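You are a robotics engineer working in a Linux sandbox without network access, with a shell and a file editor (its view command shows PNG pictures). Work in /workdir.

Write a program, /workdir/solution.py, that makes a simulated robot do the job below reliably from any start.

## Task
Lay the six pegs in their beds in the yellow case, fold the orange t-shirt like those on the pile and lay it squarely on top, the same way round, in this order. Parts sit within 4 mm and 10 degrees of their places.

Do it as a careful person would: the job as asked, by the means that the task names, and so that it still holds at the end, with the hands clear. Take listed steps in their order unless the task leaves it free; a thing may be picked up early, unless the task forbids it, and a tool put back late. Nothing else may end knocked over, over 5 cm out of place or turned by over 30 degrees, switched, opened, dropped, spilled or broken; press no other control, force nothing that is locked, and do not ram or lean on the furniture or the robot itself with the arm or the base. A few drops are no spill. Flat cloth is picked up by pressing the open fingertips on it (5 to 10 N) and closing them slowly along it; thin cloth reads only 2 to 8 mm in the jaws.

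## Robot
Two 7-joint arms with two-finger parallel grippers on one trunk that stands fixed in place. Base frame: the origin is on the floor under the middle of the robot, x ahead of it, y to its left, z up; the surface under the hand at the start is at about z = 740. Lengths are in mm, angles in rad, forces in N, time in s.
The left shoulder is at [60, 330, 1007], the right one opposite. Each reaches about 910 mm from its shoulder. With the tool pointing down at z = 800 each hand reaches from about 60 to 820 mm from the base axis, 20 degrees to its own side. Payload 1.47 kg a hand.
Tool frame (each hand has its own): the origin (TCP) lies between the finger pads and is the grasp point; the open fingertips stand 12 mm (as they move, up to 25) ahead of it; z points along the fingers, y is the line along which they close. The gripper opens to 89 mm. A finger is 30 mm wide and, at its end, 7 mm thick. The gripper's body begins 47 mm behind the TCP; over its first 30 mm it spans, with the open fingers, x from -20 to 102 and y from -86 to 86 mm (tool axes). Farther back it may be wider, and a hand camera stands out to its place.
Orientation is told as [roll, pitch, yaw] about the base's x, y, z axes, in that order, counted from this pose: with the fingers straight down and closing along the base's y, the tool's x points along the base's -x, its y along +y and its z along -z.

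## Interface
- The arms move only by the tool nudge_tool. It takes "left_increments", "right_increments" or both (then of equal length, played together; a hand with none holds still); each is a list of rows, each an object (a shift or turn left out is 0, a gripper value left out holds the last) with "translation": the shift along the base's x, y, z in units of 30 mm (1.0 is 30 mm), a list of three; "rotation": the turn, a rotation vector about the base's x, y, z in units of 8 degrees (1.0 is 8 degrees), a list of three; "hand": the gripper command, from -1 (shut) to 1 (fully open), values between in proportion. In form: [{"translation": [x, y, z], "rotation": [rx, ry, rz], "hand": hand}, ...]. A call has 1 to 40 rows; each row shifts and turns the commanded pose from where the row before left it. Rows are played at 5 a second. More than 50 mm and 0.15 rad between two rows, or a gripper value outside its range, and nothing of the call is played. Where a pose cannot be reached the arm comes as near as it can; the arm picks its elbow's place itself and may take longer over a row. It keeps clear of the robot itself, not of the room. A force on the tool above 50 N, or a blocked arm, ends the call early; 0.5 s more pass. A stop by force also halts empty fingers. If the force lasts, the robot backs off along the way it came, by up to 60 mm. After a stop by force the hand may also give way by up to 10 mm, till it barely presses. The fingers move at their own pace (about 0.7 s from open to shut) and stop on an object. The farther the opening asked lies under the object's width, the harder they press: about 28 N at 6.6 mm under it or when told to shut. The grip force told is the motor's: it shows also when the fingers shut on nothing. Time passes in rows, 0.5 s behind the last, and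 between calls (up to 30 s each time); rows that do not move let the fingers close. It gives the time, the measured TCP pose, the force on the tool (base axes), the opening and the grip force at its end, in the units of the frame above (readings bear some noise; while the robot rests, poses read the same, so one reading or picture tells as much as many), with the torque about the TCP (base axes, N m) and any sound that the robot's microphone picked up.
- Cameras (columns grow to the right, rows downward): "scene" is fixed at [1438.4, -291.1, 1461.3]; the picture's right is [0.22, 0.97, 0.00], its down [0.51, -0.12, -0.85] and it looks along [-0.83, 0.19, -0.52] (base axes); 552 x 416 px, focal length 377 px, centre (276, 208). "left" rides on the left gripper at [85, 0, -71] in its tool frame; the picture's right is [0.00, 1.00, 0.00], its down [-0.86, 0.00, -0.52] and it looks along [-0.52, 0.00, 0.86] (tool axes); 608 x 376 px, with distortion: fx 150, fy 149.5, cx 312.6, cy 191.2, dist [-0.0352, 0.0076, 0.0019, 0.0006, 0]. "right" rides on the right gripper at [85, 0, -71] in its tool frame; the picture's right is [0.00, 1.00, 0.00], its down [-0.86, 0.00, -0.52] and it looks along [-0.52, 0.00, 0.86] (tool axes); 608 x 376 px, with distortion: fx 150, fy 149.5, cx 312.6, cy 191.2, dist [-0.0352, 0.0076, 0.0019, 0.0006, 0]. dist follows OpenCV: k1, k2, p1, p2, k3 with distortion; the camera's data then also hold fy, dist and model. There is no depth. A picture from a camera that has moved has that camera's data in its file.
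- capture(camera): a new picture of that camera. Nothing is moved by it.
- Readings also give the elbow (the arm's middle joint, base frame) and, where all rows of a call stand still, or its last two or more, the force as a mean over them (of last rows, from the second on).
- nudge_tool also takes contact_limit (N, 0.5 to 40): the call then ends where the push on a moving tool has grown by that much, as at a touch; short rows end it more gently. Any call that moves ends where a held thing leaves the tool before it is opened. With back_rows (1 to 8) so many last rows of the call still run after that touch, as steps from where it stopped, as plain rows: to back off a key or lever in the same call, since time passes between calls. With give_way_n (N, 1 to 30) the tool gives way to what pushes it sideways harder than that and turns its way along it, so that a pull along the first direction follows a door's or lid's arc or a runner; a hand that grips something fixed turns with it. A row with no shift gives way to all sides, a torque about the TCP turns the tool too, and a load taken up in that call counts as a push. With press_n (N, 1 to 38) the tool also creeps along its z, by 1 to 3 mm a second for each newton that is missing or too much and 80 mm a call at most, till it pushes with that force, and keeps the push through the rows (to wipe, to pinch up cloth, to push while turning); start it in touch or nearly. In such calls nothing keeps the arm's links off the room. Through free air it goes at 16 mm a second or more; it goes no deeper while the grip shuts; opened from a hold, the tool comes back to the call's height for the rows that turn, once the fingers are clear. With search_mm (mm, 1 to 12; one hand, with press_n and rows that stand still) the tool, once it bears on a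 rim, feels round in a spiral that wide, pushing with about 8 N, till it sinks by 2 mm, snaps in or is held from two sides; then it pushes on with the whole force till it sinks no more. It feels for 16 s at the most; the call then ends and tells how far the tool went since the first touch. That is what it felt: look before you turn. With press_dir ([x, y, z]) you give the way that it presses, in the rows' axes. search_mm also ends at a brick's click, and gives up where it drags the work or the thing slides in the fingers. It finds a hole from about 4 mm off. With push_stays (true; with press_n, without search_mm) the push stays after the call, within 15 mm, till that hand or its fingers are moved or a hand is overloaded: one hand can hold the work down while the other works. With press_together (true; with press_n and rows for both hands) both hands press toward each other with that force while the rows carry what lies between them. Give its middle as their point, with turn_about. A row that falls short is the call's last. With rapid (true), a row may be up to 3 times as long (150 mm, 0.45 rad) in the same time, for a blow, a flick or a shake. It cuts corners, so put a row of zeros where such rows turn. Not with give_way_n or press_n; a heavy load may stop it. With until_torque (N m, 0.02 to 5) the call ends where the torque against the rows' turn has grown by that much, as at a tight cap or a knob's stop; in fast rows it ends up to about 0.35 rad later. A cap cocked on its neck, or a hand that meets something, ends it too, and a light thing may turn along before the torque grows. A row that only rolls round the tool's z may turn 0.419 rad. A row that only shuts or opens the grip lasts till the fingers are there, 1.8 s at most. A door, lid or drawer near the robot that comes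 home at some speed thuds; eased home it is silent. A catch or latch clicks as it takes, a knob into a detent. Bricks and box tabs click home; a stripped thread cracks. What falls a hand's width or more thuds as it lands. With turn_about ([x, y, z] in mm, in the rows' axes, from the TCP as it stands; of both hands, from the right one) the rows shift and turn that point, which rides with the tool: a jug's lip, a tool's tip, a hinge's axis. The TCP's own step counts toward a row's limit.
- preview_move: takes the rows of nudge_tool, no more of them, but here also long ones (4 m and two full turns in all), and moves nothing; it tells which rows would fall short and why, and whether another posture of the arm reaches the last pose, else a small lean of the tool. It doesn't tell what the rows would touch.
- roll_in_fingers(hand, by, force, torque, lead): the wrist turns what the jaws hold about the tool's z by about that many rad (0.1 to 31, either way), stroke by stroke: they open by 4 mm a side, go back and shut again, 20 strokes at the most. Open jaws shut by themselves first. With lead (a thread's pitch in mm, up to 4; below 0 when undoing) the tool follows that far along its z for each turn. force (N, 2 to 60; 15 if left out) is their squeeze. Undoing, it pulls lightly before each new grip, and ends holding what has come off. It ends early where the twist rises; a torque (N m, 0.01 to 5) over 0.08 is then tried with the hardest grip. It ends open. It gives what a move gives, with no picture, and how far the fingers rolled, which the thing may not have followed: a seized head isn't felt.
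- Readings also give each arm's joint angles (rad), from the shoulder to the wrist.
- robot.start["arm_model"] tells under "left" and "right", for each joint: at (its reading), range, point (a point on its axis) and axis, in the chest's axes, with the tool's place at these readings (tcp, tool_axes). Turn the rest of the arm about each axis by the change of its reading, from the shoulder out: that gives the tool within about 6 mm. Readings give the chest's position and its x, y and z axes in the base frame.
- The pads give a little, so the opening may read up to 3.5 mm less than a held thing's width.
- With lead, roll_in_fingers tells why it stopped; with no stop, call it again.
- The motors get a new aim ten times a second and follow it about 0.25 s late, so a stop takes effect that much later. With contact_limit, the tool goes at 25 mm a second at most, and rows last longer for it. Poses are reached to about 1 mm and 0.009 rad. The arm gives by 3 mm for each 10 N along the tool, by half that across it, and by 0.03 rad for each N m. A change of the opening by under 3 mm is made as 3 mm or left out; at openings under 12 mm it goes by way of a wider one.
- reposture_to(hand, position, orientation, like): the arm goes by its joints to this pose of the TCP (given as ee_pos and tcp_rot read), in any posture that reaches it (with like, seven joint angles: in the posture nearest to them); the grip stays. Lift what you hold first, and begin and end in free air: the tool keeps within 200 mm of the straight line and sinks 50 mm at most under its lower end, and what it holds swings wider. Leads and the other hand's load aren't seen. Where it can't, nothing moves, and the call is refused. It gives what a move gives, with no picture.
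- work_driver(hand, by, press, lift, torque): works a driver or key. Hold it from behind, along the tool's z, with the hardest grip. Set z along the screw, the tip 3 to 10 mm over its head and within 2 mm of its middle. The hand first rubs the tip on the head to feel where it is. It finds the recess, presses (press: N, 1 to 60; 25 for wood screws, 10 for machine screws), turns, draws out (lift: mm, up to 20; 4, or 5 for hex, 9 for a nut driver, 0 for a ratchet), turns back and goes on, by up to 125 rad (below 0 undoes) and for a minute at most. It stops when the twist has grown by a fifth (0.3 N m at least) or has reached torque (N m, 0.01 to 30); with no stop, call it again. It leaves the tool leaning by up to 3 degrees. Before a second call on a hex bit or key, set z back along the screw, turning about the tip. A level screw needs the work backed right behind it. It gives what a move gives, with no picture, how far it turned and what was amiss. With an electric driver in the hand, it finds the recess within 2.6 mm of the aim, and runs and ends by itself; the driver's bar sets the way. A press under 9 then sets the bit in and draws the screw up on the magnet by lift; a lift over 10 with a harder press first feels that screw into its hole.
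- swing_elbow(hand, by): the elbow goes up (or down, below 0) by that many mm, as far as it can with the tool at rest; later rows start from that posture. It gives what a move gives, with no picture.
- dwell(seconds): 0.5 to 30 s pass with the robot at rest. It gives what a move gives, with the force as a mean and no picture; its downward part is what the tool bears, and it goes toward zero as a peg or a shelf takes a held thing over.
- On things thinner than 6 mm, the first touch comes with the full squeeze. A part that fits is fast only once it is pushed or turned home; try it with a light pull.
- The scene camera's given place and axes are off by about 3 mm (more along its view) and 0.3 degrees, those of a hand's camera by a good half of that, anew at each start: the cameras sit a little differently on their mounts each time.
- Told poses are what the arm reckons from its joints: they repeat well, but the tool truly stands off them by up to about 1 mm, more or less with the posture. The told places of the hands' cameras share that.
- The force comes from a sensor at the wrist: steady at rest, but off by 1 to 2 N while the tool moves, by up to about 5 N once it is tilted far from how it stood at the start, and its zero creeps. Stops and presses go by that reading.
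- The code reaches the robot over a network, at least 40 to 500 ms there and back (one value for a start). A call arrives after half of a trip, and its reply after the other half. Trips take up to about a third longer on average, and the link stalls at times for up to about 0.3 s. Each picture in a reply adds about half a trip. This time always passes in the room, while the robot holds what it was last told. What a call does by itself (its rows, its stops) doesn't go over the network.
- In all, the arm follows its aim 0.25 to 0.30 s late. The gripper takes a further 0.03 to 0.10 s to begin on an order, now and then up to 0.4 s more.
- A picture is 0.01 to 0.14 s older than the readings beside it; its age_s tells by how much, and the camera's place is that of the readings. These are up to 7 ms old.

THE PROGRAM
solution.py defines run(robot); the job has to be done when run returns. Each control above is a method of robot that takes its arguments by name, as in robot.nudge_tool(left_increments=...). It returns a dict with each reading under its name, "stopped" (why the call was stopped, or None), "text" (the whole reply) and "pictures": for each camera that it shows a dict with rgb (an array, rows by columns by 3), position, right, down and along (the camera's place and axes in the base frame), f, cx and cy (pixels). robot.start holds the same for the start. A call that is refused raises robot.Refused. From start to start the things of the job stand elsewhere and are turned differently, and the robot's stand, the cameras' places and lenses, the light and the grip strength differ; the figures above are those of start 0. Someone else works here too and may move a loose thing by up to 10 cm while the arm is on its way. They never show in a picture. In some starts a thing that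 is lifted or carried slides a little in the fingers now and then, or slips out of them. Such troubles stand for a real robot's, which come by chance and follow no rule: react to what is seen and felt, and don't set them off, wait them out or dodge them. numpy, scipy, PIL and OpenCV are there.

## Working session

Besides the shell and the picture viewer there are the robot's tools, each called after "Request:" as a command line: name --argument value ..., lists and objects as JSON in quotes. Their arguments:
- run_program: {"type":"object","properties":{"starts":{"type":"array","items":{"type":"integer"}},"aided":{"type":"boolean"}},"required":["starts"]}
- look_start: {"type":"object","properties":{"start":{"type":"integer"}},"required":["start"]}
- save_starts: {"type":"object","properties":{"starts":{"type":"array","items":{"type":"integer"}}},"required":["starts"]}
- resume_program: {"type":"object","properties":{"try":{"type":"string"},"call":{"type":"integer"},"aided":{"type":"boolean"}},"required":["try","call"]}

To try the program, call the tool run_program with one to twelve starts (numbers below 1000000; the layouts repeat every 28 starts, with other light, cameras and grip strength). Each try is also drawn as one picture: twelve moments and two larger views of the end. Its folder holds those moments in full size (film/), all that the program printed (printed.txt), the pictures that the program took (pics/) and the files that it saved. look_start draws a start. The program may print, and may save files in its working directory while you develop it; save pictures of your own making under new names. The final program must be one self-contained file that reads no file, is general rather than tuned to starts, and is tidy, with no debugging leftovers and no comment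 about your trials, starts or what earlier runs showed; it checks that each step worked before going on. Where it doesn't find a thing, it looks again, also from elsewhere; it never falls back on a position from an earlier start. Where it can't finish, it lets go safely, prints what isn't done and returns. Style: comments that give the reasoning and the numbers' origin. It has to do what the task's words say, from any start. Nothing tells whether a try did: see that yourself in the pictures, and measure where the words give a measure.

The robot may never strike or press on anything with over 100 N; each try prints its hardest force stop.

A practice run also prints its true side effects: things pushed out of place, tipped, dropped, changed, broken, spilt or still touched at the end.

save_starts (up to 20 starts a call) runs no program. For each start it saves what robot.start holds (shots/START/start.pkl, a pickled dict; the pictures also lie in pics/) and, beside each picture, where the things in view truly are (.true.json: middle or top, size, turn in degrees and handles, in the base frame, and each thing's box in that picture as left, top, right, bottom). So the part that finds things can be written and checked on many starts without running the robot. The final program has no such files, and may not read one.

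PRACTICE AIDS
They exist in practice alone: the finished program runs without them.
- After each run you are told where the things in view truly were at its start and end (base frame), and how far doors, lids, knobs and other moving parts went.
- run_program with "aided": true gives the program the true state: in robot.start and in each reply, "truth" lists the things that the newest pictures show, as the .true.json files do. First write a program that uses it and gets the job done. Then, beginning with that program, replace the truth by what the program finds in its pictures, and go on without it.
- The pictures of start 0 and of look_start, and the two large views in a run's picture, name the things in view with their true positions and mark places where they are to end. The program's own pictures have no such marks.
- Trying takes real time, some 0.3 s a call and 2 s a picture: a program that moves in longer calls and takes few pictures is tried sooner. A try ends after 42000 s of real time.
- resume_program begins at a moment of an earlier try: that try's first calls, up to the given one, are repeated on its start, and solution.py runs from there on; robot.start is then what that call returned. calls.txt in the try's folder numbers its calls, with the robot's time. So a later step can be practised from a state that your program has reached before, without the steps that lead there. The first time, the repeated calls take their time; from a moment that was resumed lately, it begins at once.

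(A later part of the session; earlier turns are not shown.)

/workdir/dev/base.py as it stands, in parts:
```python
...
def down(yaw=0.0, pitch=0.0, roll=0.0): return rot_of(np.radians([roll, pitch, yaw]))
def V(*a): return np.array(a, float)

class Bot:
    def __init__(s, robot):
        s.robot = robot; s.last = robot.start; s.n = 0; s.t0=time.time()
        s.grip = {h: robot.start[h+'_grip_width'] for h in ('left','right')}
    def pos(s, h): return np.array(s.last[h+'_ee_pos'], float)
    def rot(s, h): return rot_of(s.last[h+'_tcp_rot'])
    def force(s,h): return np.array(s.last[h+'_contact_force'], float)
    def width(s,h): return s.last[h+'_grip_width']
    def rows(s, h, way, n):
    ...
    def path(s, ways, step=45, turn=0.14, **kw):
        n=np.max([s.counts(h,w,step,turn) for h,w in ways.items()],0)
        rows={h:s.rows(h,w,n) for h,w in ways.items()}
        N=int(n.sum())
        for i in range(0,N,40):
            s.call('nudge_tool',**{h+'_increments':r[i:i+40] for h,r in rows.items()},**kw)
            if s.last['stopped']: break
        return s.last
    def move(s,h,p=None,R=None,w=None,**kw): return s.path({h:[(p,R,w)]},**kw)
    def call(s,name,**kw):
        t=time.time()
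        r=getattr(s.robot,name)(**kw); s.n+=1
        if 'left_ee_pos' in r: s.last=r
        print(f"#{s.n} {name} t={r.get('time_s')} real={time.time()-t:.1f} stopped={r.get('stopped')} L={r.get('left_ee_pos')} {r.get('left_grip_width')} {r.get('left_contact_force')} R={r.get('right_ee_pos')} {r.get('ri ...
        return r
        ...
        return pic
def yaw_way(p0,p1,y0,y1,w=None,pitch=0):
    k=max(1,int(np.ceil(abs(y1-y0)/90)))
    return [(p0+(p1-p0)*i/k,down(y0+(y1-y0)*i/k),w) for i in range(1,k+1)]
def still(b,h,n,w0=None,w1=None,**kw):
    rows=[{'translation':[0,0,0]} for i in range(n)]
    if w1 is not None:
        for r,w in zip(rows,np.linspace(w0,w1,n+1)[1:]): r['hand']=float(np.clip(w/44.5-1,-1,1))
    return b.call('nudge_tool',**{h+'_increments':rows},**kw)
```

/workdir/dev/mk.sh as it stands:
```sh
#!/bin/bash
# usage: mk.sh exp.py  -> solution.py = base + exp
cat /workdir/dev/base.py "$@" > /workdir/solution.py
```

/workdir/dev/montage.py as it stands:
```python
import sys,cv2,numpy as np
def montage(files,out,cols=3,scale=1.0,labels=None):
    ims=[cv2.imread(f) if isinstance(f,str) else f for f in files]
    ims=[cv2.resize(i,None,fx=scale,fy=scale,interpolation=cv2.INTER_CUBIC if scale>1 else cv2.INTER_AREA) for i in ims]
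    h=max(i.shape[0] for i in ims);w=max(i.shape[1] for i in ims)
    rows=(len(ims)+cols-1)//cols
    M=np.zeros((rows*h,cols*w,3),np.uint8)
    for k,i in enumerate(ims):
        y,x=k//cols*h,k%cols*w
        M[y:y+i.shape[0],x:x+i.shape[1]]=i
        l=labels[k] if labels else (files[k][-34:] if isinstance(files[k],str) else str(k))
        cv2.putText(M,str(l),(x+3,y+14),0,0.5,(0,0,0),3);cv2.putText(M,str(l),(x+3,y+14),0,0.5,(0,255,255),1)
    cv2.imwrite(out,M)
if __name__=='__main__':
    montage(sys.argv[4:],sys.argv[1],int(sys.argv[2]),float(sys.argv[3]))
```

Request:
run_program --starts '[0,21,12]'

```text
start 0: the program ran to its end; ended at 66 s after 48 calls; force stops 0; side effects: none; picture: runs/006_start0/film.png
truly, at the start (base frame, mm): yellow peg case middle [520.0, 137.0, 747.0], turned -125.0 degrees; blue storm peg middle [683.0, 114.0, 752.0], turned 89.0 degrees; blue storm peg middle [694.0, 208.0, 752.0], turned 76.0 degrees; blue storm peg middle [727.0, 109.0, 752.0], turned -93.0 degrees; blue storm peg middle [738.0, 203.0, 752.0], turned -103.0 degrees; blue storm peg middle [771.0, 104.0, 752.0], turned 87.0 degrees; blue storm peg middle [782.0, 198.0, 752.0], turned 78.0 degrees; orange t-shirt middle [427.0, -547.0, 778.0], its own corners (two of the hem, then the upper outer ends) [[522.0, -512.0, 747.0], [430.0, -512.0, 745.0], [356.0, -477.0, 748.0], [464.0, -641.0, 745.0]], the middle of its top edge [334.0, -591.0, 755.0], 23% lying open; laundry soap bar middle [530.0, 640.0, 875.0], turned -160.0 degrees; kitchen scale middle [760.0, 720.0, 869.0], turned 0.0 degrees
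truly, at the end (base frame, mm): yellow peg case middle [520.0, 137.0, 747.0], turned -125.0 degrees; blue storm peg middle [683.0, 114.0, 752.0], turned 89.0 degrees; blue storm peg middle [694.0, 208.0, 752.0], turned 76.0 degrees; blue storm peg middle [727.0, 109.0, 752.0], turned -93.0 degrees; blue storm peg middle [738.0, 203.0, 752.0], turned -103.0 degrees; blue storm peg middle [771.0, 104.0, 752.0], turned 87.0 degrees; blue storm peg middle [782.0, 198.0, 752.0], turned 78.0 degrees; orange t-shirt middle [427.0, -547.0, 778.0], its own corners (two of the hem, then the upper outer ends) [[522.0, -512.0, 747.0], [430.0, -512.0, 745.0], [356.0, -477.0, 748.0], [464.0, -641.0, 745.0]], the middle of its top edge [334.0, -591.0, 755.0], 23% lying open; peg tray middle [732.0, 156.0, 746.0], turned 83.0 degrees; folded blue t-shirt middle [704.0, -592.0, 776.0], turned 88.0 degrees; folded green t-shirt middle [701.0, -588.0, 756.0], turned 86.0 degrees; t-shirt pile board middle [700.0, -589.0, 743.0], turned 87.0 degrees; folded blue shorts middle [689.0, 35.0, 599.0], turned 91.0 degrees; folded grey shorts middle [686.0, 38.0, 584.0], turned 89.0 degrees; shorts pile board middle [685.0, 35.0, 573.0], turned 90.0 degrees; small white clothes basket middle [426.0, -558.0, 785.0], turned 92.0 degrees
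truly, parts that move: blue mailer right inner wall turns from 90 (shut) to 0 (open) degrees: 0 at the start, 0 to 0 on the way, 0 at the end
t_grip_width: 0.0
right_gripper_force: 22.4
right_joint angles: [0.941, 0.405, -0.634, 2.274, 0.442, 0.579, -0.03]
right_elbow: [176.0, -224.2, 1260.0]
right joints allow a turn about the tool's z of: [3.491, -4.014]
chest position: [-0.2, -0.1, 1007.0]
chest axes: [[1.0, 0.0, 0.0001], [0.0, 1.0, 0.0], [-0.0001, 0.0, 1.0]]
#38 nudge_tool t=50.4 real=2.1 stopped=None L=[450.4, 299.6, 1048.2] 88.8 [-0.2, 0.0, 0.0] R=[500.2, -200.1, 799.3] 40.0 [0.0, 0.2, -0.3] pics=[]
moving close
#39 nudge_tool t=53.5 real=4.1 stopped=None L=[450.4, 299.7, 1048.1] 88.8 [0.1, 0.0, -0.1] R=[500.3, -199.5, 803.8] 0.0 [0.0, 0.0, -0.1] pics=[]
#40 nudge_tool t=55.6 real=3.5 stopped=None L=[530.9, 136.7, 829.2] 88.8 [-0.2, -0.3, 0.4] R=[500.3, -199.6, 803.6] 0.0 [0.0, 0.0, -0.4] pics=[]
#41 capture t=None real=1.4 stopped=None L=None None None R=None None None pics=['left']
#42 nudge_tool t=57.2 real=2.5 stopped=None L=[680.0, 158.5, 830.7] 88.8 [0.4, 0.1, 0.2] R=[500.3, -199.6, 803.7] 0.0 [0.0, -0.1, -0.4] pics=[]
#43 capture t=None real=0.8 stopped=None L=None None None R=None None None pics=['left']
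#44 nudge_tool t=60.5 real=5.3 stopped=None L=[700.0, 128.9, 799.2] 88.8 [0.1, 0.2, 0.2] R=[500.4, -199.7, 803.7] 0.0 [0.1, 0.1, 0.1] pics=[]
#45 capture t=None real=1.1 stopped=None L=None None None R=None None None pics=['left']
#46 nudge_tool t=63.5 real=4.0 stopped=None L=[699.7, 128.8, 799.3] 88.8 [0.0, -0.1, 0.2] R=[599.8, -399.7, 998.7] 88.8 [-0.2, 0.5, 0.1] pics=[]
#47 nudge_tool t=65.4 real=2.7 stopped=None L=[699.8, 128.9, 799.7] 88.8 [0.2, 0.0, -0.2] R=[701.0, -588.2, 901.8] 88.8 [0.5, 0.7, 1.0] pics=[]
#48 capture t=None real=1.0 stopped=None L=None None None R=None None None pics=['right']
time_s: 65.4
left_ee_pos: [699.8, 128.9, 799.7]
left_tcp_rot: [-0.004, 0.002, -1.576]
left_contact_force: [0.2, 0.0, -0.2]
left_torque: [0.0, 0.03, 0.0]
left_grip_width: 88.8
left_gripper_force: 0.1
left_joint angles: [0.421, 0.895, -0.183, 1.206, 0.164, 1.056, 1.789]
left_elbow: [302.0, 231.9, 1150.1]
right_ee_pos: [701.0, -588.2, 901.8]
right_tcp_rot: [-0.002, -0.002, -3.138]
right_contact_force: [0.5, 0.7, 1.0]
right_torque: [-0.09, 0.03, 0.0]
right_grip_width: 88.8
right_gripper_force: 0.0
right_joint angles: [-0.105, 1.004, -0.66, 0.836, 0.55, 1.438, -0.585]
right_elbow: [325.1, -390.1, 1129.1]
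right joints allow a turn about the tool's z of: [3.665, -2.618]
chest position: [-0.2, -0.0, 1007.0]
chest axes: [[1.0, -0.0001, 0.0001], [0.0001, 1.0, -0.0001], [-0.0001, 0.0001, 1.0]]

start 21: the program ran to its end; ended at 63 s after 48 calls; force stops 0; side effects: none; picture: runs/006_start21/film.png
truly, at the start (base frame, mm): yellow peg case middle [521.0, 130.0, 747.0], turned 44.0 degrees; blue storm peg middle [691.0, 128.0, 752.0], turned 96.0 degrees; blue storm peg middle [691.0, 222.0, 752.0], turned 83.0 degrees; blue storm peg middle [735.0, 128.0, 752.0], turned -86.0 degrees; blue storm peg middle [735.0, 222.0, 752.0], turned -96.0 degrees; blue storm peg middle [779.0, 128.0, 752.0], turned 94.0 degrees; blue storm peg middle [779.0, 222.0, 752.0], turned 85.0 degrees; orange t-shirt middle [422.0, -544.0, 778.0], its own corners (two of the hem, then the upper outer ends) [[521.0, -518.0, 747.0], [429.0, -509.0, 745.0], [358.0, -468.0, 748.0], [451.0, -641.0, 745.0]], the middle of its top edge [326.0, -579.0, 755.0], 23% lying open; laundry soap bar middle [530.0, 640.0, 875.0], turned -160.0 degrees; kitchen scale middle [760.0, 720.0, 869.0], turned 0.0 degrees; kitchen scale tare button middle [815.0, 634.0, 879.0], slid to -0.0 (shut 0.0, open 2.0)
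truly, at the end (base frame, mm): yellow peg case middle [521.0, 130.0, 747.0], turned 44.0 degrees; blue storm peg middle [691.0, 128.0, 752.0], turned 96.0 degrees; blue storm peg middle [691.0, 222.0, 752.0], turned 83.0 degrees; blue storm peg middle [735.0, 128.0, 752.0], turned -86.0 degrees; blue storm peg middle [735.0, 222.0, 752.0], turned -96.0 degrees; blue storm peg middle [779.0, 128.0, 752.0], turned 94.0 degrees; blue storm peg middle [779.0, 222.0, 752.0], turned 85.0 degrees; orange t-shirt middle [422.0, -544.0, 778.0], its own corners (two of the hem, then the upper outer ends) [[521.0, -518.0, 747.0], [429.0, -509.0, 745.0], [358.0, -468.0, 748.0], [451.0, -641.0, 745.0]], the middle of its top edge [326.0, -579.0, 755.0], 23% lying open; peg tray middle [735.0, 175.0, 746.0], turned 90.0 degrees; folded blue t-shirt middle [700.0, -601.0, 776.0], turned 94.0 degrees; folded green t-shirt middle [696.0, -598.0, 756.0], turned 92.0 degrees; t-shirt pile board middle [695.0, -599.0, 743.0], turned 93.0 degrees; folded blue shorts middle [689.0, 35.0, 599.0], turned 91.0 degrees; folded grey shorts middle [686.0, 38.0, 584.0], turned 89.0 degrees; shorts pile board middle [685.0, 35.0, 573.0], turned 90.0 degrees; small white clothes basket middle [420.0, -555.0, 785.0], turned 87.0 degrees
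truly, parts that move: kitchen scale tare button slides from 0 (shut) to 2 (open) mm: -0 at the start, -0 to -0 on the way, -0 at the end; blue mailer right outer wall turns from 90 (shut) to 0 (open) degrees: 0 at the start, 0 to 0 on the way, 0 at the end
ght_grip_width: 0.0
right_gripper_force: 22.6
right_joint angles: [0.991, 0.426, -0.686, 2.267, 0.489, 0.593, -0.063]
right_elbow: [174.1, -216.1, 1256.9]
right joints allow a turn about the tool's z of: [3.491, -4.014]
chest position: [-0.1, -0.1, 1007.0]
chest axes: [[1.0, 0.0, 0.0001], [0.0, 1.0, 0.0], [-0.0001, 0.0, 1.0]]
#38 nudge_tool t=47.5 real=2.1 stopped=None L=[450.1, 300.9, 1049.5] 89.0 [-0.1, -0.1, -0.2] R=[500.0, -200.2, 797.6] 40.0 [0.5, -0.2, -0.2] pics=[]
moving close
#39 nudge_tool t=50.2 real=3.6 stopped=None L=[450.1, 300.9, 1049.5] 89.0 [-0.2, -0.2, -0.1] R=[500.5, -199.4, 802.1] 0.0 [0.2, -0.1, -0.2] pics=[]
#40 nudge_tool t=53.0 real=4.2 stopped=None L=[530.1, 138.2, 830.6] 89.0 [0.1, -0.1, 0.1] R=[500.5, -199.4, 802.0] 0.0 [0.2, -0.2, -0.1] pics=[]
#41 capture t=None real=1.6 stopped=None L=None None None R=None None None pics=['left']
#42 nudge_tool t=55.2 real=3.6 stopped=None L=[680.4, 155.5, 829.2] 89.0 [0.0, -0.2, -0.2] R=[500.5, -199.4, 802.1] 0.0 [0.2, -0.1, -0.2] pics=[]
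#43 capture t=None real=0.8 stopped=None L=None None None R=None None None pics=['left']
#44 nudge_tool t=58.3 real=4.9 stopped=None L=[699.3, 130.4, 801.2] 89.0 [0.2, -0.1, -0.3] R=[500.5, -199.5, 802.1] 0.0 [0.1, 0.0, -0.2] pics=[]
#45 capture t=None real=1.1 stopped=None L=None None None R=None None None pics=['left']
#46 nudge_tool t=60.4 real=2.9 stopped=None L=[699.4, 130.4, 800.9] 89.0 [0.1, -0.2, -0.4] R=[599.7, -399.0, 1001.1] 89.0 [0.3, 0.3, -0.1] pics=[]
#47 nudge_tool t=62.9 real=3.5 stopped=None L=[699.4, 130.4, 800.8] 89.0 [0.3, -0.4, 0.0] R=[700.4, -589.4, 900.5] 89.0 [0.0, -0.3, -0.2] pics=[]
#48 capture t=None real=0.8 stopped=None L=None None None R=None None None pics=['right']
time_s: 62.9
left_ee_pos: [699.4, 130.4, 800.8]
left_tcp_rot: [0.002, -0.004, -1.574]
left_contact_force: [0.3, -0.4, 0.0]
left_torque: [0.04, 0.05, 0.01]
left_grip_width: 89.0
left_gripper_force: 0.0
left_joint angles: [0.347, 0.878, -0.07, 1.227, 0.065, 1.038, 1.836]
left_elbow: [305.0, 245.0, 1153.9]
right_ee_pos: [700.4, -589.4, 900.5]
right_tcp_rot: [0.002, -0.004, -3.139]
right_contact_force: [0.0, -0.3, -0.2]
right_torque: [0.03, -0.01, -0.01]
right_grip_width: 89.0
right_gripper_force: 0.0
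right_joint angles: [-0.094, 1.011, -0.684, 0.84, 0.567, 1.44, -0.592]
right_elbow: [325.0, -388.1, 1128.1]
right joints allow a turn about the tool's z of: [3.665, -2.618]
chest position: [0.0, -0.1, 1007.0]
chest axes: [[1.0, 0.0, 0.0], [0.0, 1.0, 0.0], [0.0, 0.0, 1.0]]

start 12: the program ran to its end; ended at 71 s after 48 calls; force stops 0; side effects: none; picture: runs/006_start12/film.png
truly, at the start (base frame, mm): yellow peg case middle [489.0, 119.0, 747.0], turned 140.0 degrees; blue storm peg middle [695.0, 100.0, 752.0], turned 99.0 degrees; blue storm peg middle [691.0, 194.0, 752.0], turned 86.0 degrees; blue storm peg middle [739.0, 102.0, 752.0], turned -83.0 degrees; blue storm peg middle [735.0, 196.0, 752.0], turned -93.0 degrees; blue storm peg middle [783.0, 104.0, 752.0], turned 97.0 degrees; blue storm peg middle [779.0, 198.0, 752.0], turned 88.0 degrees; orange t-shirt middle [420.0, -550.0, 778.0], its own corners (two of the hem, then the upper outer ends) [[518.0, -523.0, 747.0], [426.0, -515.0, 745.0], [355.0, -475.0, 748.0], [449.0, -647.0, 745.0]], the middle of its top edge [324.0, -586.0, 755.0], 23% lying open; laundry soap bar middle [530.0, 640.0, 875.0], turned -160.0 degrees; kitchen scale middle [760.0, 720.0, 869.0], turned 0.0 degrees; kitchen scale tare button middle [815.0, 634.0, 879.0], slid to -0.0 (shut 0.0, open 2.0); small white clothes basket middle [418.0, -561.0, 785.0], turned 87.0 degrees
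truly, at the end (base frame, mm): yellow peg case middle [489.0, 119.0, 747.0], turned 140.0 degrees; blue storm peg middle [695.0, 100.0, 752.0], turned 99.0 degrees; blue storm peg middle [691.0, 194.0, 752.0], turned 86.0 degrees; blue storm peg middle [739.0, 102.0, 752.0], turned -83.0 degrees; blue storm peg middle [735.0, 196.0, 752.0], turned -93.0 degrees; blue storm peg middle [783.0, 104.0, 752.0], turned 97.0 degrees; blue storm peg middle [779.0, 198.0, 752.0], turned 88.0 degrees; orange t-shirt middle [420.0, -550.0, 778.0], its own corners (two of the hem, then the upper outer ends) [[518.0, -523.0, 747.0], [426.0, -515.0, 745.0], [355.0, -475.0, 748.0], [449.0, -647.0, 745.0]], the middle of its top edge [324.0, -586.0, 755.0], 23% lying open; peg tray middle [737.0, 149.0, 746.0], turned 93.0 degrees; folded blue t-shirt middle [700.0, -570.0, 776.0], turned 87.0 degrees; folded green t-shirt middle [697.0, -566.0, 756.0], turned 86.0 degrees; t-shirt pile board middle [696.0, -567.0, 743.0], turned 87.0 degrees; folded blue shorts middle [689.0, 35.0, 599.0], turned 91.0 degrees; folded grey shorts middle [686.0, 38.0, 584.0], turned 89.0 degrees; shorts pile board middle [685.0, 35.0, 573.0], turned 90.0 degrees; small white clothes basket middle [418.0, -561.0, 785.0], turned 87.0 degrees
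truly, parts that move: kitchen scale tare button slides from 0 (shut) to 2 (open) mm: -0 at the start, -0 to -0 on the way, -0 at the end
rip_width: 0.0
right_gripper_force: 2.7
right_joint angles: [0.962, 0.419, -0.656, 2.267, 0.464, 0.586, -0.051]
right_elbow: [176.1, -219.1, 1258.1]
right joints allow a turn about the tool's z of: [3.491, -4.014]
chest position: [-0.1, -0.1, 1006.9]
chest axes: [[1.0, 0.0, 0.0001], [0.0, 1.0, 0.0], [-0.0001, 0.0, 1.0]]
#38 nudge_tool t=55.9 real=1.5 stopped=None L=[450.1, 299.7, 1049.5] 88.8 [-0.1, -0.3, 0.1] R=[499.3, -199.8, 797.6] 40.0 [-0.1, -0.1, -0.2] pics=[]
moving close
#39 nudge_tool t=58.6 real=3.9 stopped=None L=[450.0, 299.6, 1049.4] 88.8 [-0.1, -0.3, 0.1] R=[500.0, -199.6, 803.1] 0.0 [-0.1, -0.2, -0.3] pics=[]
#40 nudge_tool t=60.8 real=3.8 stopped=None L=[529.9, 136.5, 830.1] 88.8 [0.1, -0.6, 0.4] R=[499.9, -199.5, 802.9] 0.0 [-0.1, -0.3, -0.2] pics=[]
#41 capture t=None real=2.0 stopped=None L=None None None R=None None None pics=['left']
#42 nudge_tool t=62.5 real=2.7 stopped=None L=[680.0, 158.4, 830.2] 88.8 [-0.1, 0.0, 0.3] R=[499.9, -199.5, 802.9] 0.0 [-0.2, -0.1, -0.2] pics=[]
#43 capture t=None real=1.0 stopped=None L=None None None R=None None None pics=['left']
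#44 nudge_tool t=66.0 real=5.3 stopped=None L=[700.8, 129.0, 801.0] 88.8 [-0.2, -0.4, 0.0] R=[500.0, -199.6, 802.9] 0.0 [-0.2, -0.1, 0.0] pics=[]
#45 capture t=None real=1.2 stopped=None L=None None None R=None None None pics=['left']
#46 nudge_tool t=68.4 real=3.2 stopped=None L=[700.2, 128.8, 800.4] 88.8 [-0.1, 0.0, -0.1] R=[600.1, -399.2, 1000.4] 88.8 [-0.1, -0.1, 0.0] pics=[]
#47 nudge_tool t=71.1 real=3.7 stopped=None L=[700.3, 128.7, 800.3] 88.8 [-0.1, -0.2, 0.1] R=[700.4, -589.8, 901.6] 88.8 [-0.1, -0.2, 0.1] pics=[]
#48 capture t=None real=1.2 stopped=None L=None None None R=None None None pics=['right']
time_s: 71.1
left_ee_pos: [700.3, 128.7, 800.3]
left_tcp_rot: [-0.002, -0.003, -1.574]
left_contact_force: [-0.1, -0.2, 0.1]
left_torque: [0.03, -0.01, 0.0]
left_grip_width: 88.8
left_gripper_force: 0.2
left_joint angles: [0.412, 0.892, -0.173, 1.21, 0.159, 1.052, 1.792]
left_elbow: [301.9, 234.1, 1151.1]
right_ee_pos: [700.4, -589.8, 901.6]
right_tcp_rot: [0.002, -0.003, 3.138]
right_contact_force: [-0.1, -0.2, 0.1]
right_torque: [0.03, -0.01, 0.01]
right_grip_width: 88.8
right_gripper_force: 0.0
right_joint angles: [-0.099, 1.007, -0.675, 0.838, 0.559, 1.44, -0.581]
right_elbow: [325.0, -389.0, 1129.0]
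right joints allow a turn about the tool's z of: [3.665, -2.618]
chest position: [-0.0, -0.1, 1006.9]
chest axes: [[1.0, 0.0, 0.0], [0.0, 1.0, 0.0], [0.0, 0.0, 1.0]]
```

```bash
cd /workdir; ls -l --time-style=full-iso runs/*/printed.txt runs/*/solution.py
```

```text
-rw-r--r-- 1 agent agent  7242 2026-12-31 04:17:34.890178417 +0000 runs/004_start0/printed.txt
-rw-r--r-- 1 agent agent  3599 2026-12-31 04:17:16.327597443 +0000 runs/004_start0/solution.py
-rw-r--r-- 1 agent agent  6790 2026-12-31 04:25:47.366585304 +0000 runs/005_start0/printed.txt
-rw-r--r-- 1 agent agent  3897 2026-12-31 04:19:18.151177328 +0000 runs/005_start0/solution.py
-rw-r--r-- 1 agent agent 10387 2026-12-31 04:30:03.850573785 +0000 runs/006_start0/printed.txt
-rw-r--r-- 1 agent agent  4588 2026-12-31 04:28:22.451006117 +0000 runs/006_start0/solution.py
-rw-r--r-- 1 agent agent 10381 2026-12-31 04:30:13.758573341 +0000 runs/006_start12/printed.txt
-rw-r--r-- 1 agent agent  4588 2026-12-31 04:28:20.475548946 +0000 runs/006_start12/solution.py
-rw-r--r-- 1 agent agent 10395 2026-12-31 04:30:06.302573675 +0000 runs/006_start21/printed.txt
-rw-r--r-- 1 agent agent  4588 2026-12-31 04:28:19.615714673 +0000 runs/006_start21/solution.py
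```

```bash
cd /workdir; grep '^#' runs/006_start0/printed.txt | sed -e 's/L=.*R=/R=/' -e 's/pics.*//' -e 's/nudge_tool//' | cut -c1-170 | head -40; python3 dev/montage.py tmp/m1.png 2 1.5 runs/006_start0/pics/04*.png
```

```text
#1  t=5.5 real=7.5 stopped=None R=[500.4, -199.7, 798.3] 88.8 [0.1, 0.9, 0.2] 
#2  t=6.3 real=1.6 stopped=None R=[500.3, -200.1, 772.6] 88.8 [0.0, 0.3, 0.1] 
#3  t=7.2 real=1.2 stopped=None R=[499.4, -199.9, 772.7] 88.8 [0.3, 0.1, 0.1] 
#4  t=9.1 real=2.7 stopped=stopped in row 6 (right hand): the force on the tool changed by as much as was asked; the commanded pose now lies on the row's line, as far alo
#5 dwell t=10.2 real=1.5 stopped=None R=[500.3, -199.2, 753.0] 88.8 [0.0, 0.2, 0.1] 
#6  t=11.6 real=1.9 stopped=None R=[499.8, -201.2, 771.3] 70.1 [0.3, 0.2, 0.0] 
#7  t=12.4 real=1.4 stopped=None R=[499.9, -201.1, 771.2] 70.1 [0.2, 0.4, 0.0] 
#8  t=14.2 real=2.5 stopped=stopped in row 5 (right hand): the force on the tool changed by as much as was asked; the commanded pose now lies on the row's line, as far al
#9 dwell t=15.3 real=1.6 stopped=None R=[500.0, -200.3, 759.1] 70.1 [0.1, 0.0, 0.3] 
#10  t=16.7 real=1.9 stopped=None R=[499.9, -200.4, 771.7] 49.9 [0.0, 0.0, 0.0] 
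#11  t=17.6 real=1.3 stopped=None R=[499.8, -200.4, 771.6] 49.9 [-0.3, 0.1, 0.0] 
#12  t=19.0 real=2.1 stopped=stopped in row 4 (right hand): the force on the tool changed by as much as was asked; the commanded pose now lies on the row's line, as far a
#13 dwell t=20.1 real=1.5 stopped=None R=[499.9, -199.2, 763.5] 49.9 [0.0, 0.2, -0.3] 
#14  t=21.5 real=1.9 stopped=None R=[500.2, -200.5, 771.5] 34.7 [0.2, 0.2, -0.4] 
#15  t=22.3 real=1.1 stopped=None R=[500.2, -200.5, 771.5] 34.7 [0.3, -0.2, -0.1] 
#16  t=23.7 real=2.1 stopped=stopped in row 4 (right hand): the force on the tool changed by as much as was asked; the commanded pose now lies on the row's line, as far a
#17 dwell t=24.8 real=1.6 stopped=None R=[499.8, -200.3, 765.1] 34.7 [0.1, 0.4, 0.0] 
#18  t=25.6 real=1.2 stopped=None R=[499.8, -199.5, 771.8] 20.0 [0.4, 0.3, -0.5] 
#19  t=26.6 real=1.4 stopped=None R=[499.8, -199.8, 771.9] 20.0 [0.3, 0.6, -0.1] 
#20  t=27.9 real=1.9 stopped=stopped in row 3 (right hand): the force on the tool changed by as much as was asked; the commanded pose now lies on the row's line, as far a
#21 dwell t=29.0 real=1.9 stopped=None R=[500.2, -199.9, 765.8] 20.0 [0.1, 0.1, 0.2] 
#22  t=30.4 real=1.9 stopped=None R=[500.0, -199.9, 771.6] 9.9 [-0.1, 0.0, 0.2] 
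#23  t=31.3 real=1.1 stopped=None R=[500.1, -199.9, 771.5] 9.9 [0.0, 0.2, 0.2] 
#24  t=32.6 real=1.9 stopped=stopped in row 3 (right hand): the force on the tool changed by as much as was asked; the commanded pose now lies on the row's line, as far a
#25 dwell t=33.7 real=1.7 stopped=None R=[500.2, -199.9, 765.5] 9.9 [-0.1, 0.0, 0.1] 
#26  t=35.1 real=2.3 stopped=None R=[500.1, -199.8, 771.8] 0.0 [0.3, -0.1, -0.2] 
#27  t=36.0 real=1.3 stopped=None R=[500.1, -199.8, 771.8] 0.0 [0.1, -0.1, -0.2] 
#28  t=37.3 real=2.2 stopped=stopped in row 4 (right hand): the force on the tool changed by as much as was asked; the commanded pose now lies on the row's line, as far a
#29 dwell t=38.4 real=1.8 stopped=None R=[500.6, -199.7, 764.9] 0.0 [0.2, 0.2, 0.0] 
#30  t=39.8 real=1.9 stopped=None R=[499.2, -200.7, 774.9] 40.0 [0.1, 0.4, 0.2] 
#31  t=41.1 real=2.0 stopped=None R=[499.2, -200.7, 774.9] 0.0 [0.2, 0.4, 0.4] 
#32  t=42.4 real=1.7 stopped=None R=[499.2, -200.7, 774.9] 40.0 [0.0, 0.3, 0.2] 
#33  t=44.2 real=2.5 stopped=None R=[499.2, -200.7, 774.9] 0.0 [0.2, 0.2, 0.3] 
#34  t=45.5 real=1.7 stopped=None R=[499.2, -200.7, 774.9] 40.0 [0.0, -0.1, -0.1] 
#35  t=46.3 real=1.5 stopped=None R=[500.5, -199.4, 764.6] 40.0 [-0.7, 0.1, 2.4] 
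#36  t=47.4 real=1.6 stopped=None R=[500.5, -199.3, 764.5] 40.0 [-3.7, -0.5, 8.0] 
#37  t=49.0 real=2.6 stopped=None R=[499.5, -200.0, 765.0] 0.0 [-0.9, -0.3, 3.4] 
#38  t=50.4 real=2.1 stopped=None R=[500.2, -200.1, 799.3] 40.0 [0.0, 0.2, -0.3] 
#39  t=53.5 real=4.1 stopped=None R=[500.3, -199.5, 803.8] 0.0 [0.0, 0.0, -0.1] 
#40  t=55.6 real=3.5 stopped=None R=[500.3, -199.6, 803.6] 0.0 [0.0, 0.0, -0.4] [ WARN:0@0.015] global loadsave.cpp:275 findDecoder imread_('runs/006_start0/pics/04*.png'): can't open/read file: check file path/integrity
Traceback (most recent call last):
  File "/workdir/dev/montage.py", line 15, in <module>
    montage(sys.argv[4:],sys.argv[1],int(sys.argv[2]),float(sys.argv[3]))
    ~~~~~~~^^^^^^^^^^^^^^^^^^^^^^^^^^^^^^^^^^^^^^^^^^^^^^^^^^^^^^^^^^^^^^
  File "/workdir/dev/montage.py", line 4, in montage
    ims=[cv2.resize(i,None,fx=scale,fy=scale,interpolation=cv2.INTER_CUBIC if scale>1 else cv2.INTER_AREA) for i in ims]
         ~~~~~~~~~~^^^^^^^^^^^^^^^^^^^^^^^^^^^^^^^^^^^^^^^^^^^^^^^^^^^^^^^^^^^^^^^^^^^^^^^^^^^^^^^^^^^^^^^
cv2.error: OpenCV(4.12.0) /io/opencv/modules/imgproc/src/resize.cpp:4208: error: (-215:Assertion failed) !ssize.empty() in function 'resize'
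```

View /workdir/tmp/m1.png

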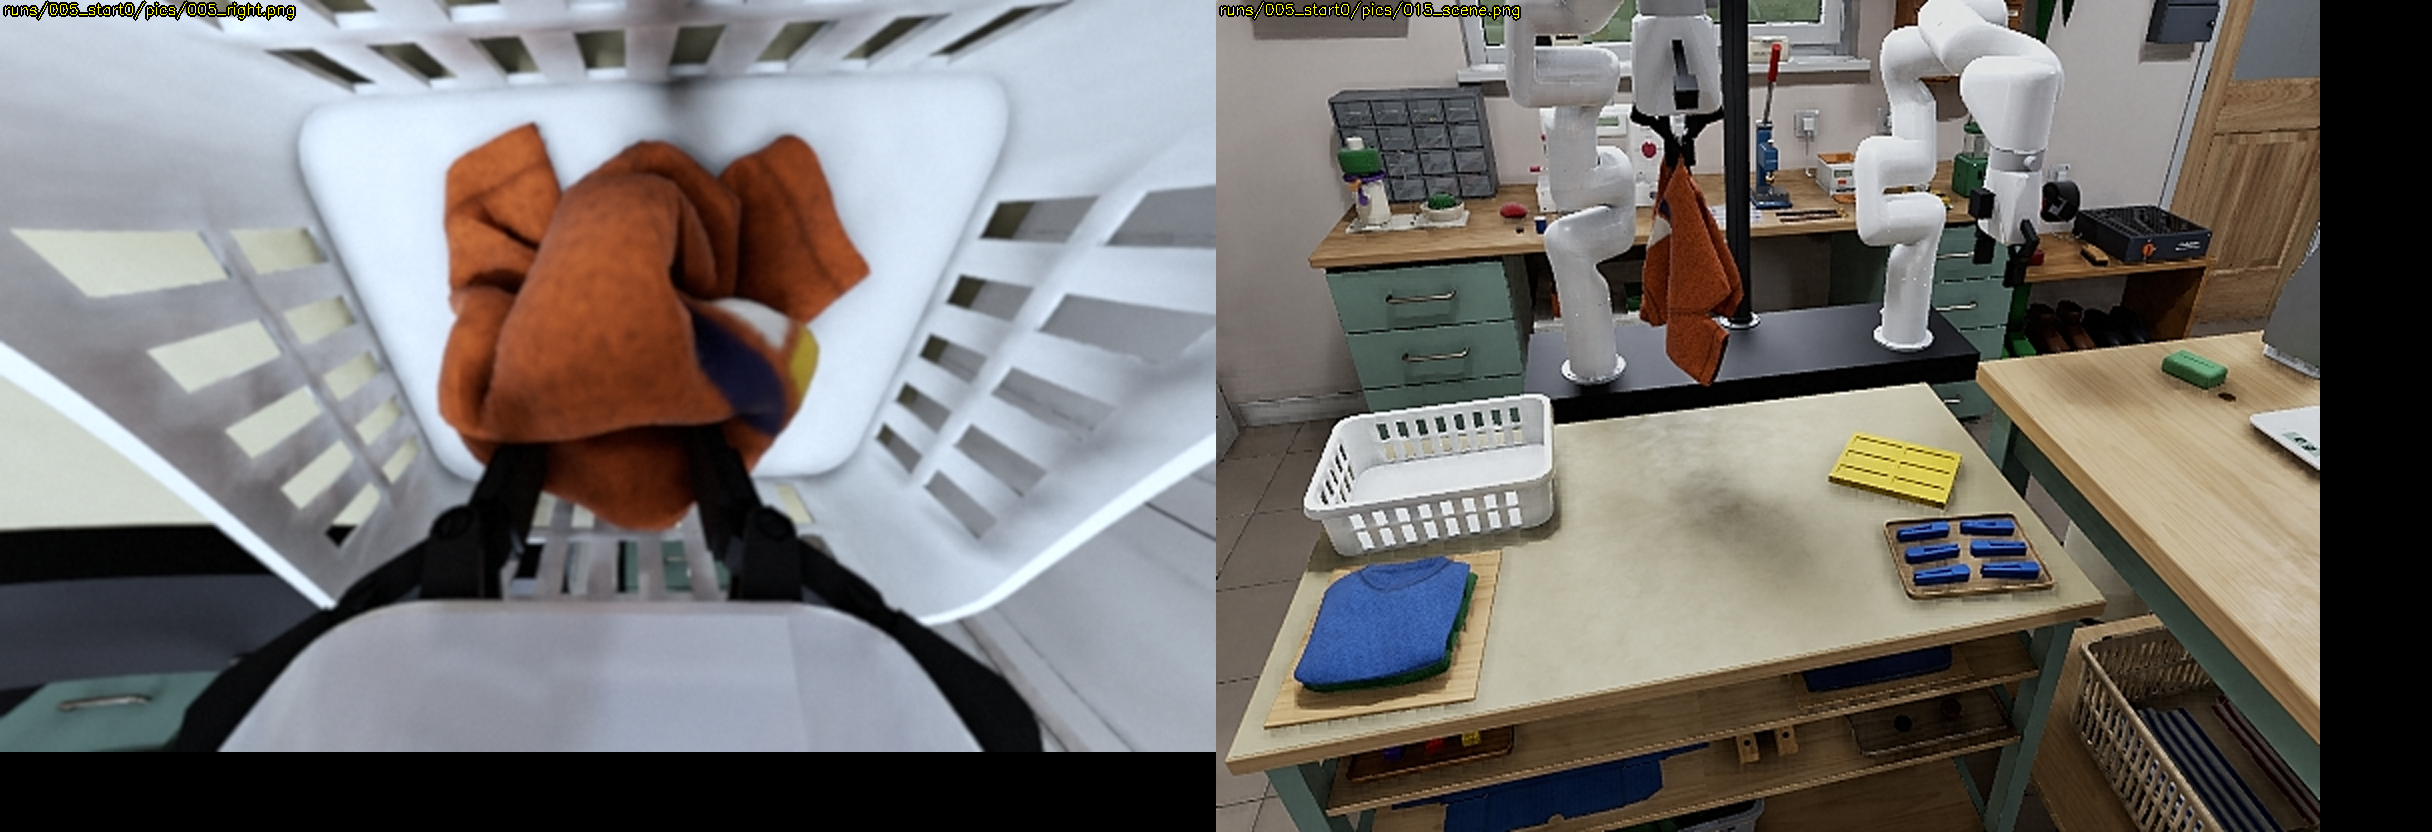

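```bash
cd /workdir; ls runs/006_start0/pics/*.png; python3 dev/montage.py tmp/m1.png 2 1.3 $(ls runs/006_start0/pics/*.png | tail -4)
```

```text
runs/006_start0/pics/000_left.png
runs/006_start0/pics/000_right.png
runs/006_start0/pics/000_scene.png
runs/006_start0/pics/050_left.png
runs/006_start0/pics/052_left.png
runs/006_start0/pics/055_left.png
runs/006_start0/pics/058_right.png
```

View /workdir/tmp/m1.png

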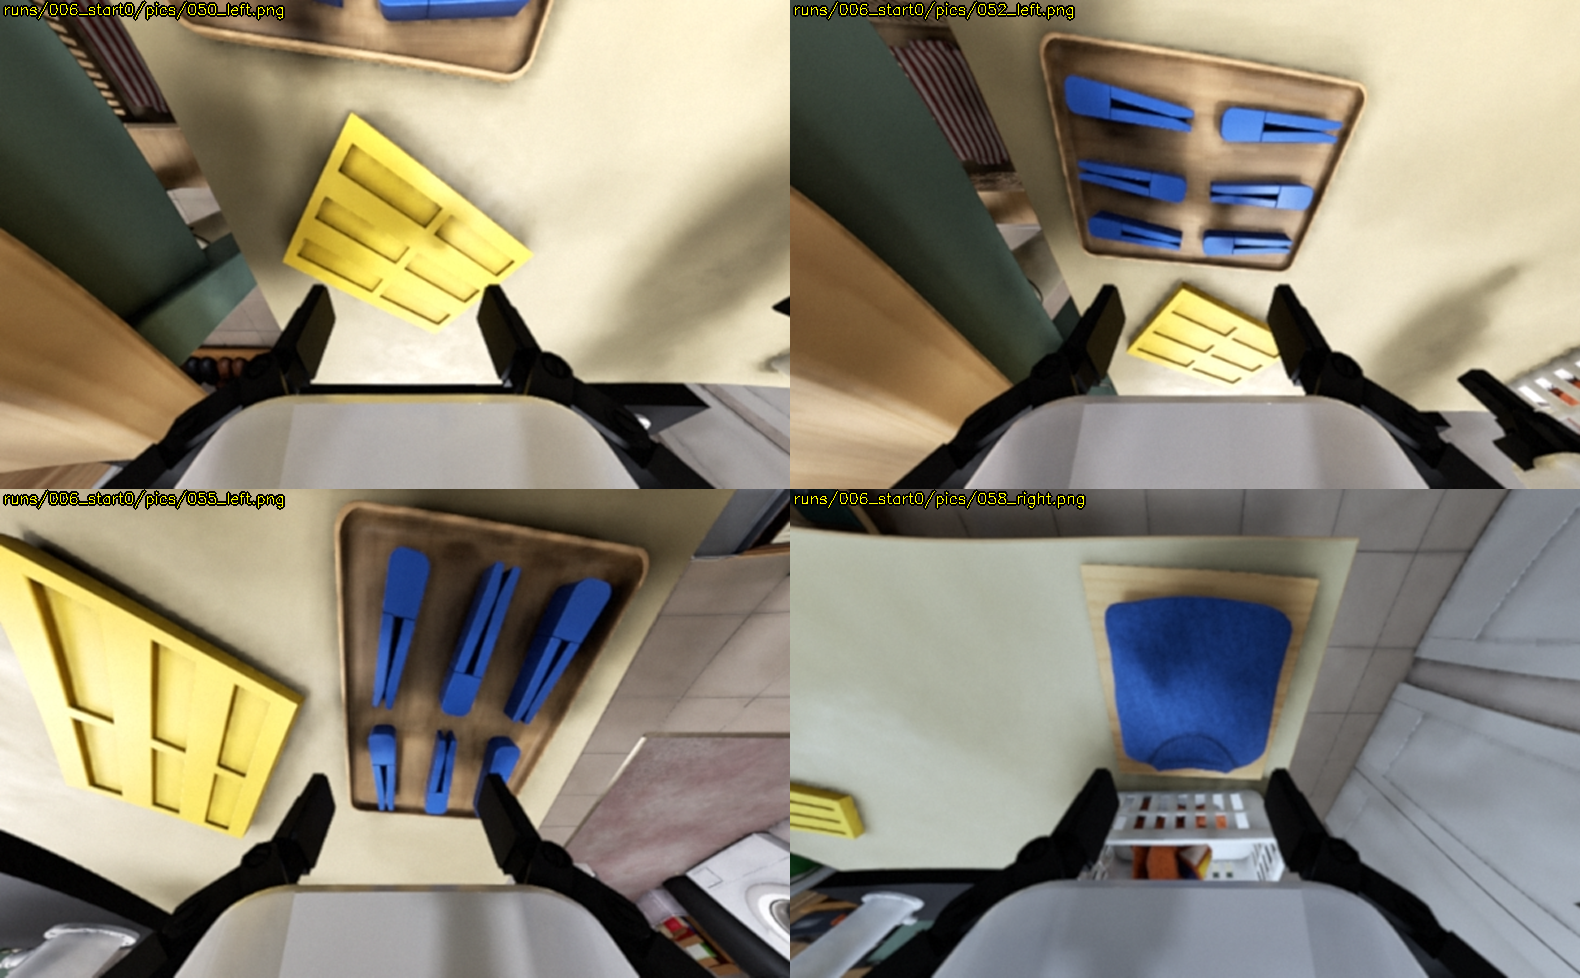

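```bash
cd /workdir; python3 - <<'E'
s=open('dev/base.py').read()
s=s.replace('''class Bot:''','''def log(*a):
    with open('log.txt','a') as f: print(*a,file=f)
def fm(v): return None if v is None else np.round(np.asarray(v,float)).astype(int).tolist()
def tip(w): return float(np.interp(w,[0,20,35,50,70,89],[25,25.3,24.7,23,18.5,12.5]))
def frame(z,x):
    z=np.asarray(z,float);z=z/np.linalg.norm(z);x=np.asarray(x,float);x=x-z*(x@z);x/=np.linalg.norm(x)
    return np.column_stack([x,np.cross(z,x),z])
class Bot:''')
i=s.index('        print(f"#{s.n}');j=s.index('def yaw_way')
s=s[:i]+'''        if name!='capture':
            log(f"#{s.n} {name[:5]} t={r.get('time_s')} real={time.time()-t:.0f} L={fm(r.get('left_ee_pos'))} {r.get('left_grip_width')} {r.get('left_gripper_force')} {fm(r.get('left_contact_force'))} R={fm(r.get('right_ee_pos'))} {r.get('right_grip_width')} {r.get('right_gripper_force')} {fm(r.get('right_contact_force'))} {(r.get('stopped') or '')[:90]}",*[l[:200] for l in r['text'].split('\\n') if 'reach' in l or 'sound' in l])
        s.note(r)
        return r
    def note(s,r):
        for t in r.get('truth',[]):
            if t['name'].startswith('orange'): s.shirt=t
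            s.things[t['name']]=t
    def look(s,c,name=None):
        r=s.call('capture',camera=c); pic=r['pictures'][c]
        t=s.shirt
        log(f"#{s.n} cap {c}",*([fm(t['own_corners']),fm(t['neck']),t['lies_open'],t['top_z']] if t else []))
        return pic
'''+s[j:]
s=s.replace("s.n = 0;","s.n = 0; s.shirt=None; s.things={}; s.note(robot.start);")
s+='''
def variant(robot,starts):
    P={0:406.4,1:460.6,2:450.5,3:420.6,4:473.7,5:444.1,6:384.8,7:365.0,8:428.0,9:451.0,10:389.0,11:385.6,12:404.8,13:449.7,14:387.2,15:398.2,16:374.2,17:443.4,18:376.6,19:381.5,20:443.5,21:422.4,22:381.4,23:436.0,24:362.3,25:445.6,26:457.4,27:455.0}
    return int(np.argmin([abs(P[s]-robot.start['right_ee_pos'][0]) for s in starts]))
def pinch(b,h,xy,yaw,z0=740,w=40,n=4):
    b.move(h,V(xy[0],xy[1],z0+tip(w)+6),down(yaw),w=w)
    still(b,h,2,press_n=6)
    still(b,h,n,w,0,press_n=6)
'''
open('dev/base.py','w').write(s)
E
cat > dev/e4.py <<'E'
def run(robot):
    b=Bot(robot); v=variant(robot,[1,16,6,25])
    C=np.array(b.shirt['own_corners']); mid=np.array(b.shirt['centre'])
    k=[3,0,2,3][v]
    p=C[k]+(mid-C[k])/np.linalg.norm(mid-C[k])*18
    yaw=[-270,-270,-90,-270][v]
    if v in(0,3): yaw=-290
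    if v==1: yaw=-360+90
    if v==2: yaw=-90
    b.path({'left':yaw_way(b.pos('left'),V(480,330,1080),0,-90)+[(None,None,None)]*(0 if v==2 else 3 if yaw<-270 else 2),'right':yaw_way(b.pos('right'),V(p[0],p[1],930),0,yaw,w=40)})
    b.move('left',V(500,230,1130),frame([0,-0.8,-0.6],[0,0.6,-0.8]))
    pinch(b,'right',p,yaw,z0=743,n=4 if v!=3 else 1)
    b.look('right')
    b.move('right',V(p[0],p[1],1330))
    b.path({'right':yaw_way(b.pos('right'),V(520,-100,1330),yaw,-180)})
    b.look('left');b.look('scene')
    b.path({'right':[(V(740,-100,1270),None,None),(V(700,-100,1150),None,None),(V(380,-100,800),None,None)]})
    b.move('left',V(560,-20,1050),down(-90))
    b.look('left');b.look('scene')
E
dev/mk.sh dev/e4.py
```

```text
(no output)
```

Request:
run_program --starts '[1,16,6,25]' --aided true

```text
start 1: the program ran to its end; ended at 32 s after 15 calls; force stops 0; side effects: line tee is still touched; picture: runs/007_start1/film.png
truly, at the start (base frame, mm): yellow peg case middle [515.0, 281.0, 747.0], turned -174.0 degrees; blue storm peg middle [682.0, 315.0, 752.0], turned 86.0 degrees; blue storm peg middle [699.0, 408.0, 752.0], turned 73.0 degrees; blue storm peg middle [725.0, 307.0, 752.0], turned -96.0 degrees; blue storm peg middle [742.0, 400.0, 752.0], turned -106.0 degrees; blue storm peg middle [768.0, 299.0, 752.0], turned 84.0 degrees; blue storm peg middle [785.0, 392.0, 752.0], turned 75.0 degrees; orange t-shirt middle [431.0, -350.0, 778.0], its own corners (two of the hem, then the upper outer ends) [[528.0, -318.0, 747.0], [436.0, -314.0, 745.0], [363.0, -277.0, 748.0], [466.0, -445.0, 745.0]], the middle of its top edge [337.0, -390.0, 755.0], 23% lying open; laundry soap bar middle [530.0, 840.0, 875.0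], turned -160.0 degrees
truly, at the end (base frame, mm): yellow peg case middle [515.0, 281.0, 747.0], turned -174.0 degrees; blue storm peg middle [682.0, 315.0, 752.0], turned 86.0 degrees; blue storm peg middle [699.0, 408.0, 752.0], turned 73.0 degrees; blue storm peg middle [725.0, 307.0, 752.0], turned -96.0 degrees; blue storm peg middle [742.0, 400.0, 752.0], turned -106.0 degrees; blue storm peg middle [768.0, 299.0, 752.0], turned 84.0 degrees; blue storm peg middle [785.0, 392.0, 752.0], turned 75.0 degrees; orange t-shirt middle [477.0, -358.0, 1171.0], its own corners (two of the hem, then the upper outer ends) [[531.0, -322.0, 1033.0], [430.0, -359.0, 1023.0], [478.0, -379.0, 1068.0], [474.0, -397.0, 1277.0]], the middle of its top edge [447.0, -435.0, 1178.0], 14% lying open

start 16: the program ran to its end; ended at 25 s after 14 calls; force stops 1, the hardest at 68 N; side effects: line tee basket was pushed out of place; line tee basket is still touched; picture: runs/007_start16/film.png
truly, at the start (base frame, mm): yellow peg case middle [492.0, 243.0, 747.0], turned 170.0 degrees; blue storm peg middle [678.0, 274.0, 752.0], turned 93.0 degrees; blue storm peg middle [683.0, 368.0, 752.0], turned 80.0 degrees; blue storm peg middle [722.0, 272.0, 752.0], turned -89.0 degrees; blue storm peg middle [727.0, 366.0, 752.0], turned -99.0 degrees; blue storm peg middle [766.0, 270.0, 752.0], turned 91.0 degrees; blue storm peg middle [771.0, 364.0, 752.0], turned 82.0 degrees; orange t-shirt middle [431.0, -400.0, 778.0], its own corners (two of the hem, then the upper outer ends) [[528.0, -368.0, 747.0], [436.0, -364.0, 745.0], [363.0, -327.0, 748.0], [466.0, -495.0, 745.0]], the middle of its top edge [337.0, -440.0, 755.0], 23% lying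 open; laundry soap bar middle [530.0, 790.0, 875.0], turned -160.0 degrees; small white clothes basket middle [430.0, -410.0, 785.0], turned 90.0 degrees
truly, at the end (base frame, mm): yellow peg case middle [492.0, 243.0, 747.0], turned 170.0 degrees; blue storm peg middle [678.0, 274.0, 752.0], turned 93.0 degrees; blue storm peg middle [683.0, 368.0, 752.0], turned 80.0 degrees; blue storm peg middle [722.0, 272.0, 752.0], turned -89.0 degrees; blue storm peg middle [727.0, 366.0, 752.0], turned -99.0 degrees; blue storm peg middle [766.0, 270.0, 752.0], turned 91.0 degrees; blue storm peg middle [771.0, 364.0, 752.0], turned 82.0 degrees; orange t-shirt middle [424.0, -381.0, 1236.0], its own corners (two of the hem, then the upper outer ends) [[516.0, -337.0, 1230.0], [427.0, -344.0, 1211.0], [349.0, -317.0, 1198.0], [470.0, -471.0, 1216.0]], the middle of its top edge [341.0, -437.0, 1201.0], 23% lying open; small white clothes basket middle [416.0, -396.0, 1248.0], turned 98.0 degrees

start 6: the program ran to its end; ended at 32 s after 14 calls; force stops 1, the hardest at 93 N; side effects: none; picture: runs/007_start6/film.png
truly, at the start (base frame, mm): yellow peg case middle [507.0, 258.0, 747.0], turned 43.0 degrees; blue storm peg middle [683.0, 277.0, 752.0], turned 91.0 degrees; blue storm peg middle [690.0, 371.0, 752.0], turned 78.0 degrees; blue storm peg middle [726.0, 274.0, 752.0], turned -91.0 degrees; blue storm peg middle [734.0, 367.0, 752.0], turned -101.0 degrees; blue storm peg middle [770.0, 270.0, 752.0], turned 89.0 degrees; blue storm peg middle [778.0, 364.0, 752.0], turned 80.0 degrees; orange t-shirt middle [431.0, -400.0, 778.0], its own corners (two of the hem, then the upper outer ends) [[528.0, -368.0, 747.0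], [436.0, -364.0, 745.0], [363.0, -327.0, 748.0], [466.0, -495.0, 745.0]], the middle of its top edge [337.0, -440.0, 755.0], 23% lying open; laundry soap bar middle [530.0, 790.0, 875.0], turned -160.0 degrees
truly, at the end (base frame, mm): yellow peg case middle [507.0, 258.0, 747.0], turned 43.0 degrees; blue storm peg middle [683.0, 277.0, 752.0], turned 91.0 degrees; blue storm peg middle [690.0, 371.0, 752.0], turned 78.0 degrees; blue storm peg middle [726.0, 274.0, 752.0], turned -91.0 degrees; blue storm peg middle [734.0, 367.0, 752.0], turned -101.0 degrees; blue storm peg middle [770.0, 270.0, 752.0], turned 89.0 degrees; blue storm peg middle [778.0, 364.0, 752.0], turned 80.0 degrees; orange t-shirt middle [420.0, -301.0, 791.0], its own corners (two of the hem, then the upper outer ends) [[422.0, -245.0, 814.0], [390.0, -268.0, 778.0], [336.0, -325.0, 794.0], [422.0, -341.0, 745.0]], the middle of its top edge [334.0, -276.0, 787.0], 18% lying open

start 25: the program ran to its end; ended at 24 s after 15 calls; force stops 0; side effects: line tee is still touched; picture: runs/007_start25/film.png
truly, at the start (base frame, mm): yellow peg case middle [523.0, 274.0, 747.0], turned -142.0 degrees; blue storm peg middle [691.0, 278.0, 752.0], turned 96.0 degrees; blue storm peg middle [691.0, 372.0, 752.0], turned 83.0 degrees; blue storm peg middle [735.0, 278.0, 752.0], turned -86.0 degrees; blue storm peg middle [735.0, 372.0, 752.0], turned -96.0 degrees; blue storm peg middle [779.0, 278.0, 752.0], turned 94.0 degrees; blue storm peg middle [779.0, 372.0, 752.0], turned 85.0 degrees; orange t-shirt middle [419.0, -396.0, 778.0], its own corners (two of the hem, then the upper outer ends) [[517.0, -369.0, 747.0], [426.0, -361.0, 745.0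], [354.0, -321.0, 748.0], [449.0, -493.0, 745.0]], the middle of its top edge [323.0, -433.0, 755.0], 23% lying open; laundry soap bar middle [530.0, 790.0, 875.0], turned -160.0 degrees; small white clothes basket middle [417.0, -407.0, 785.0], turned 87.0 degrees
truly, at the end (base frame, mm): yellow peg case middle [523.0, 274.0, 747.0], turned -142.0 degrees; blue storm peg middle [691.0, 278.0, 752.0], turned 96.0 degrees; blue storm peg middle [691.0, 372.0, 752.0], turned 83.0 degrees; blue storm peg middle [735.0, 278.0, 752.0], turned -86.0 degrees; blue storm peg middle [735.0, 372.0, 752.0], turned -96.0 degrees; blue storm peg middle [779.0, 278.0, 752.0], turned 94.0 degrees; blue storm peg middle [779.0, 372.0, 752.0], turned 85.0 degrees; orange t-shirt middle [464.0, -339.0, 1179.0], its own corners (two of the hem, then the upper outer ends) [[504.0, -292.0, 1045.0], [420.0, -358.0, 1030.0], [460.0, -357.0, 1071.0], [473.0, -374.0, 1283.0]], the middle of its top edge [470.0, -424.0, 1186.0], 14% lying open
```

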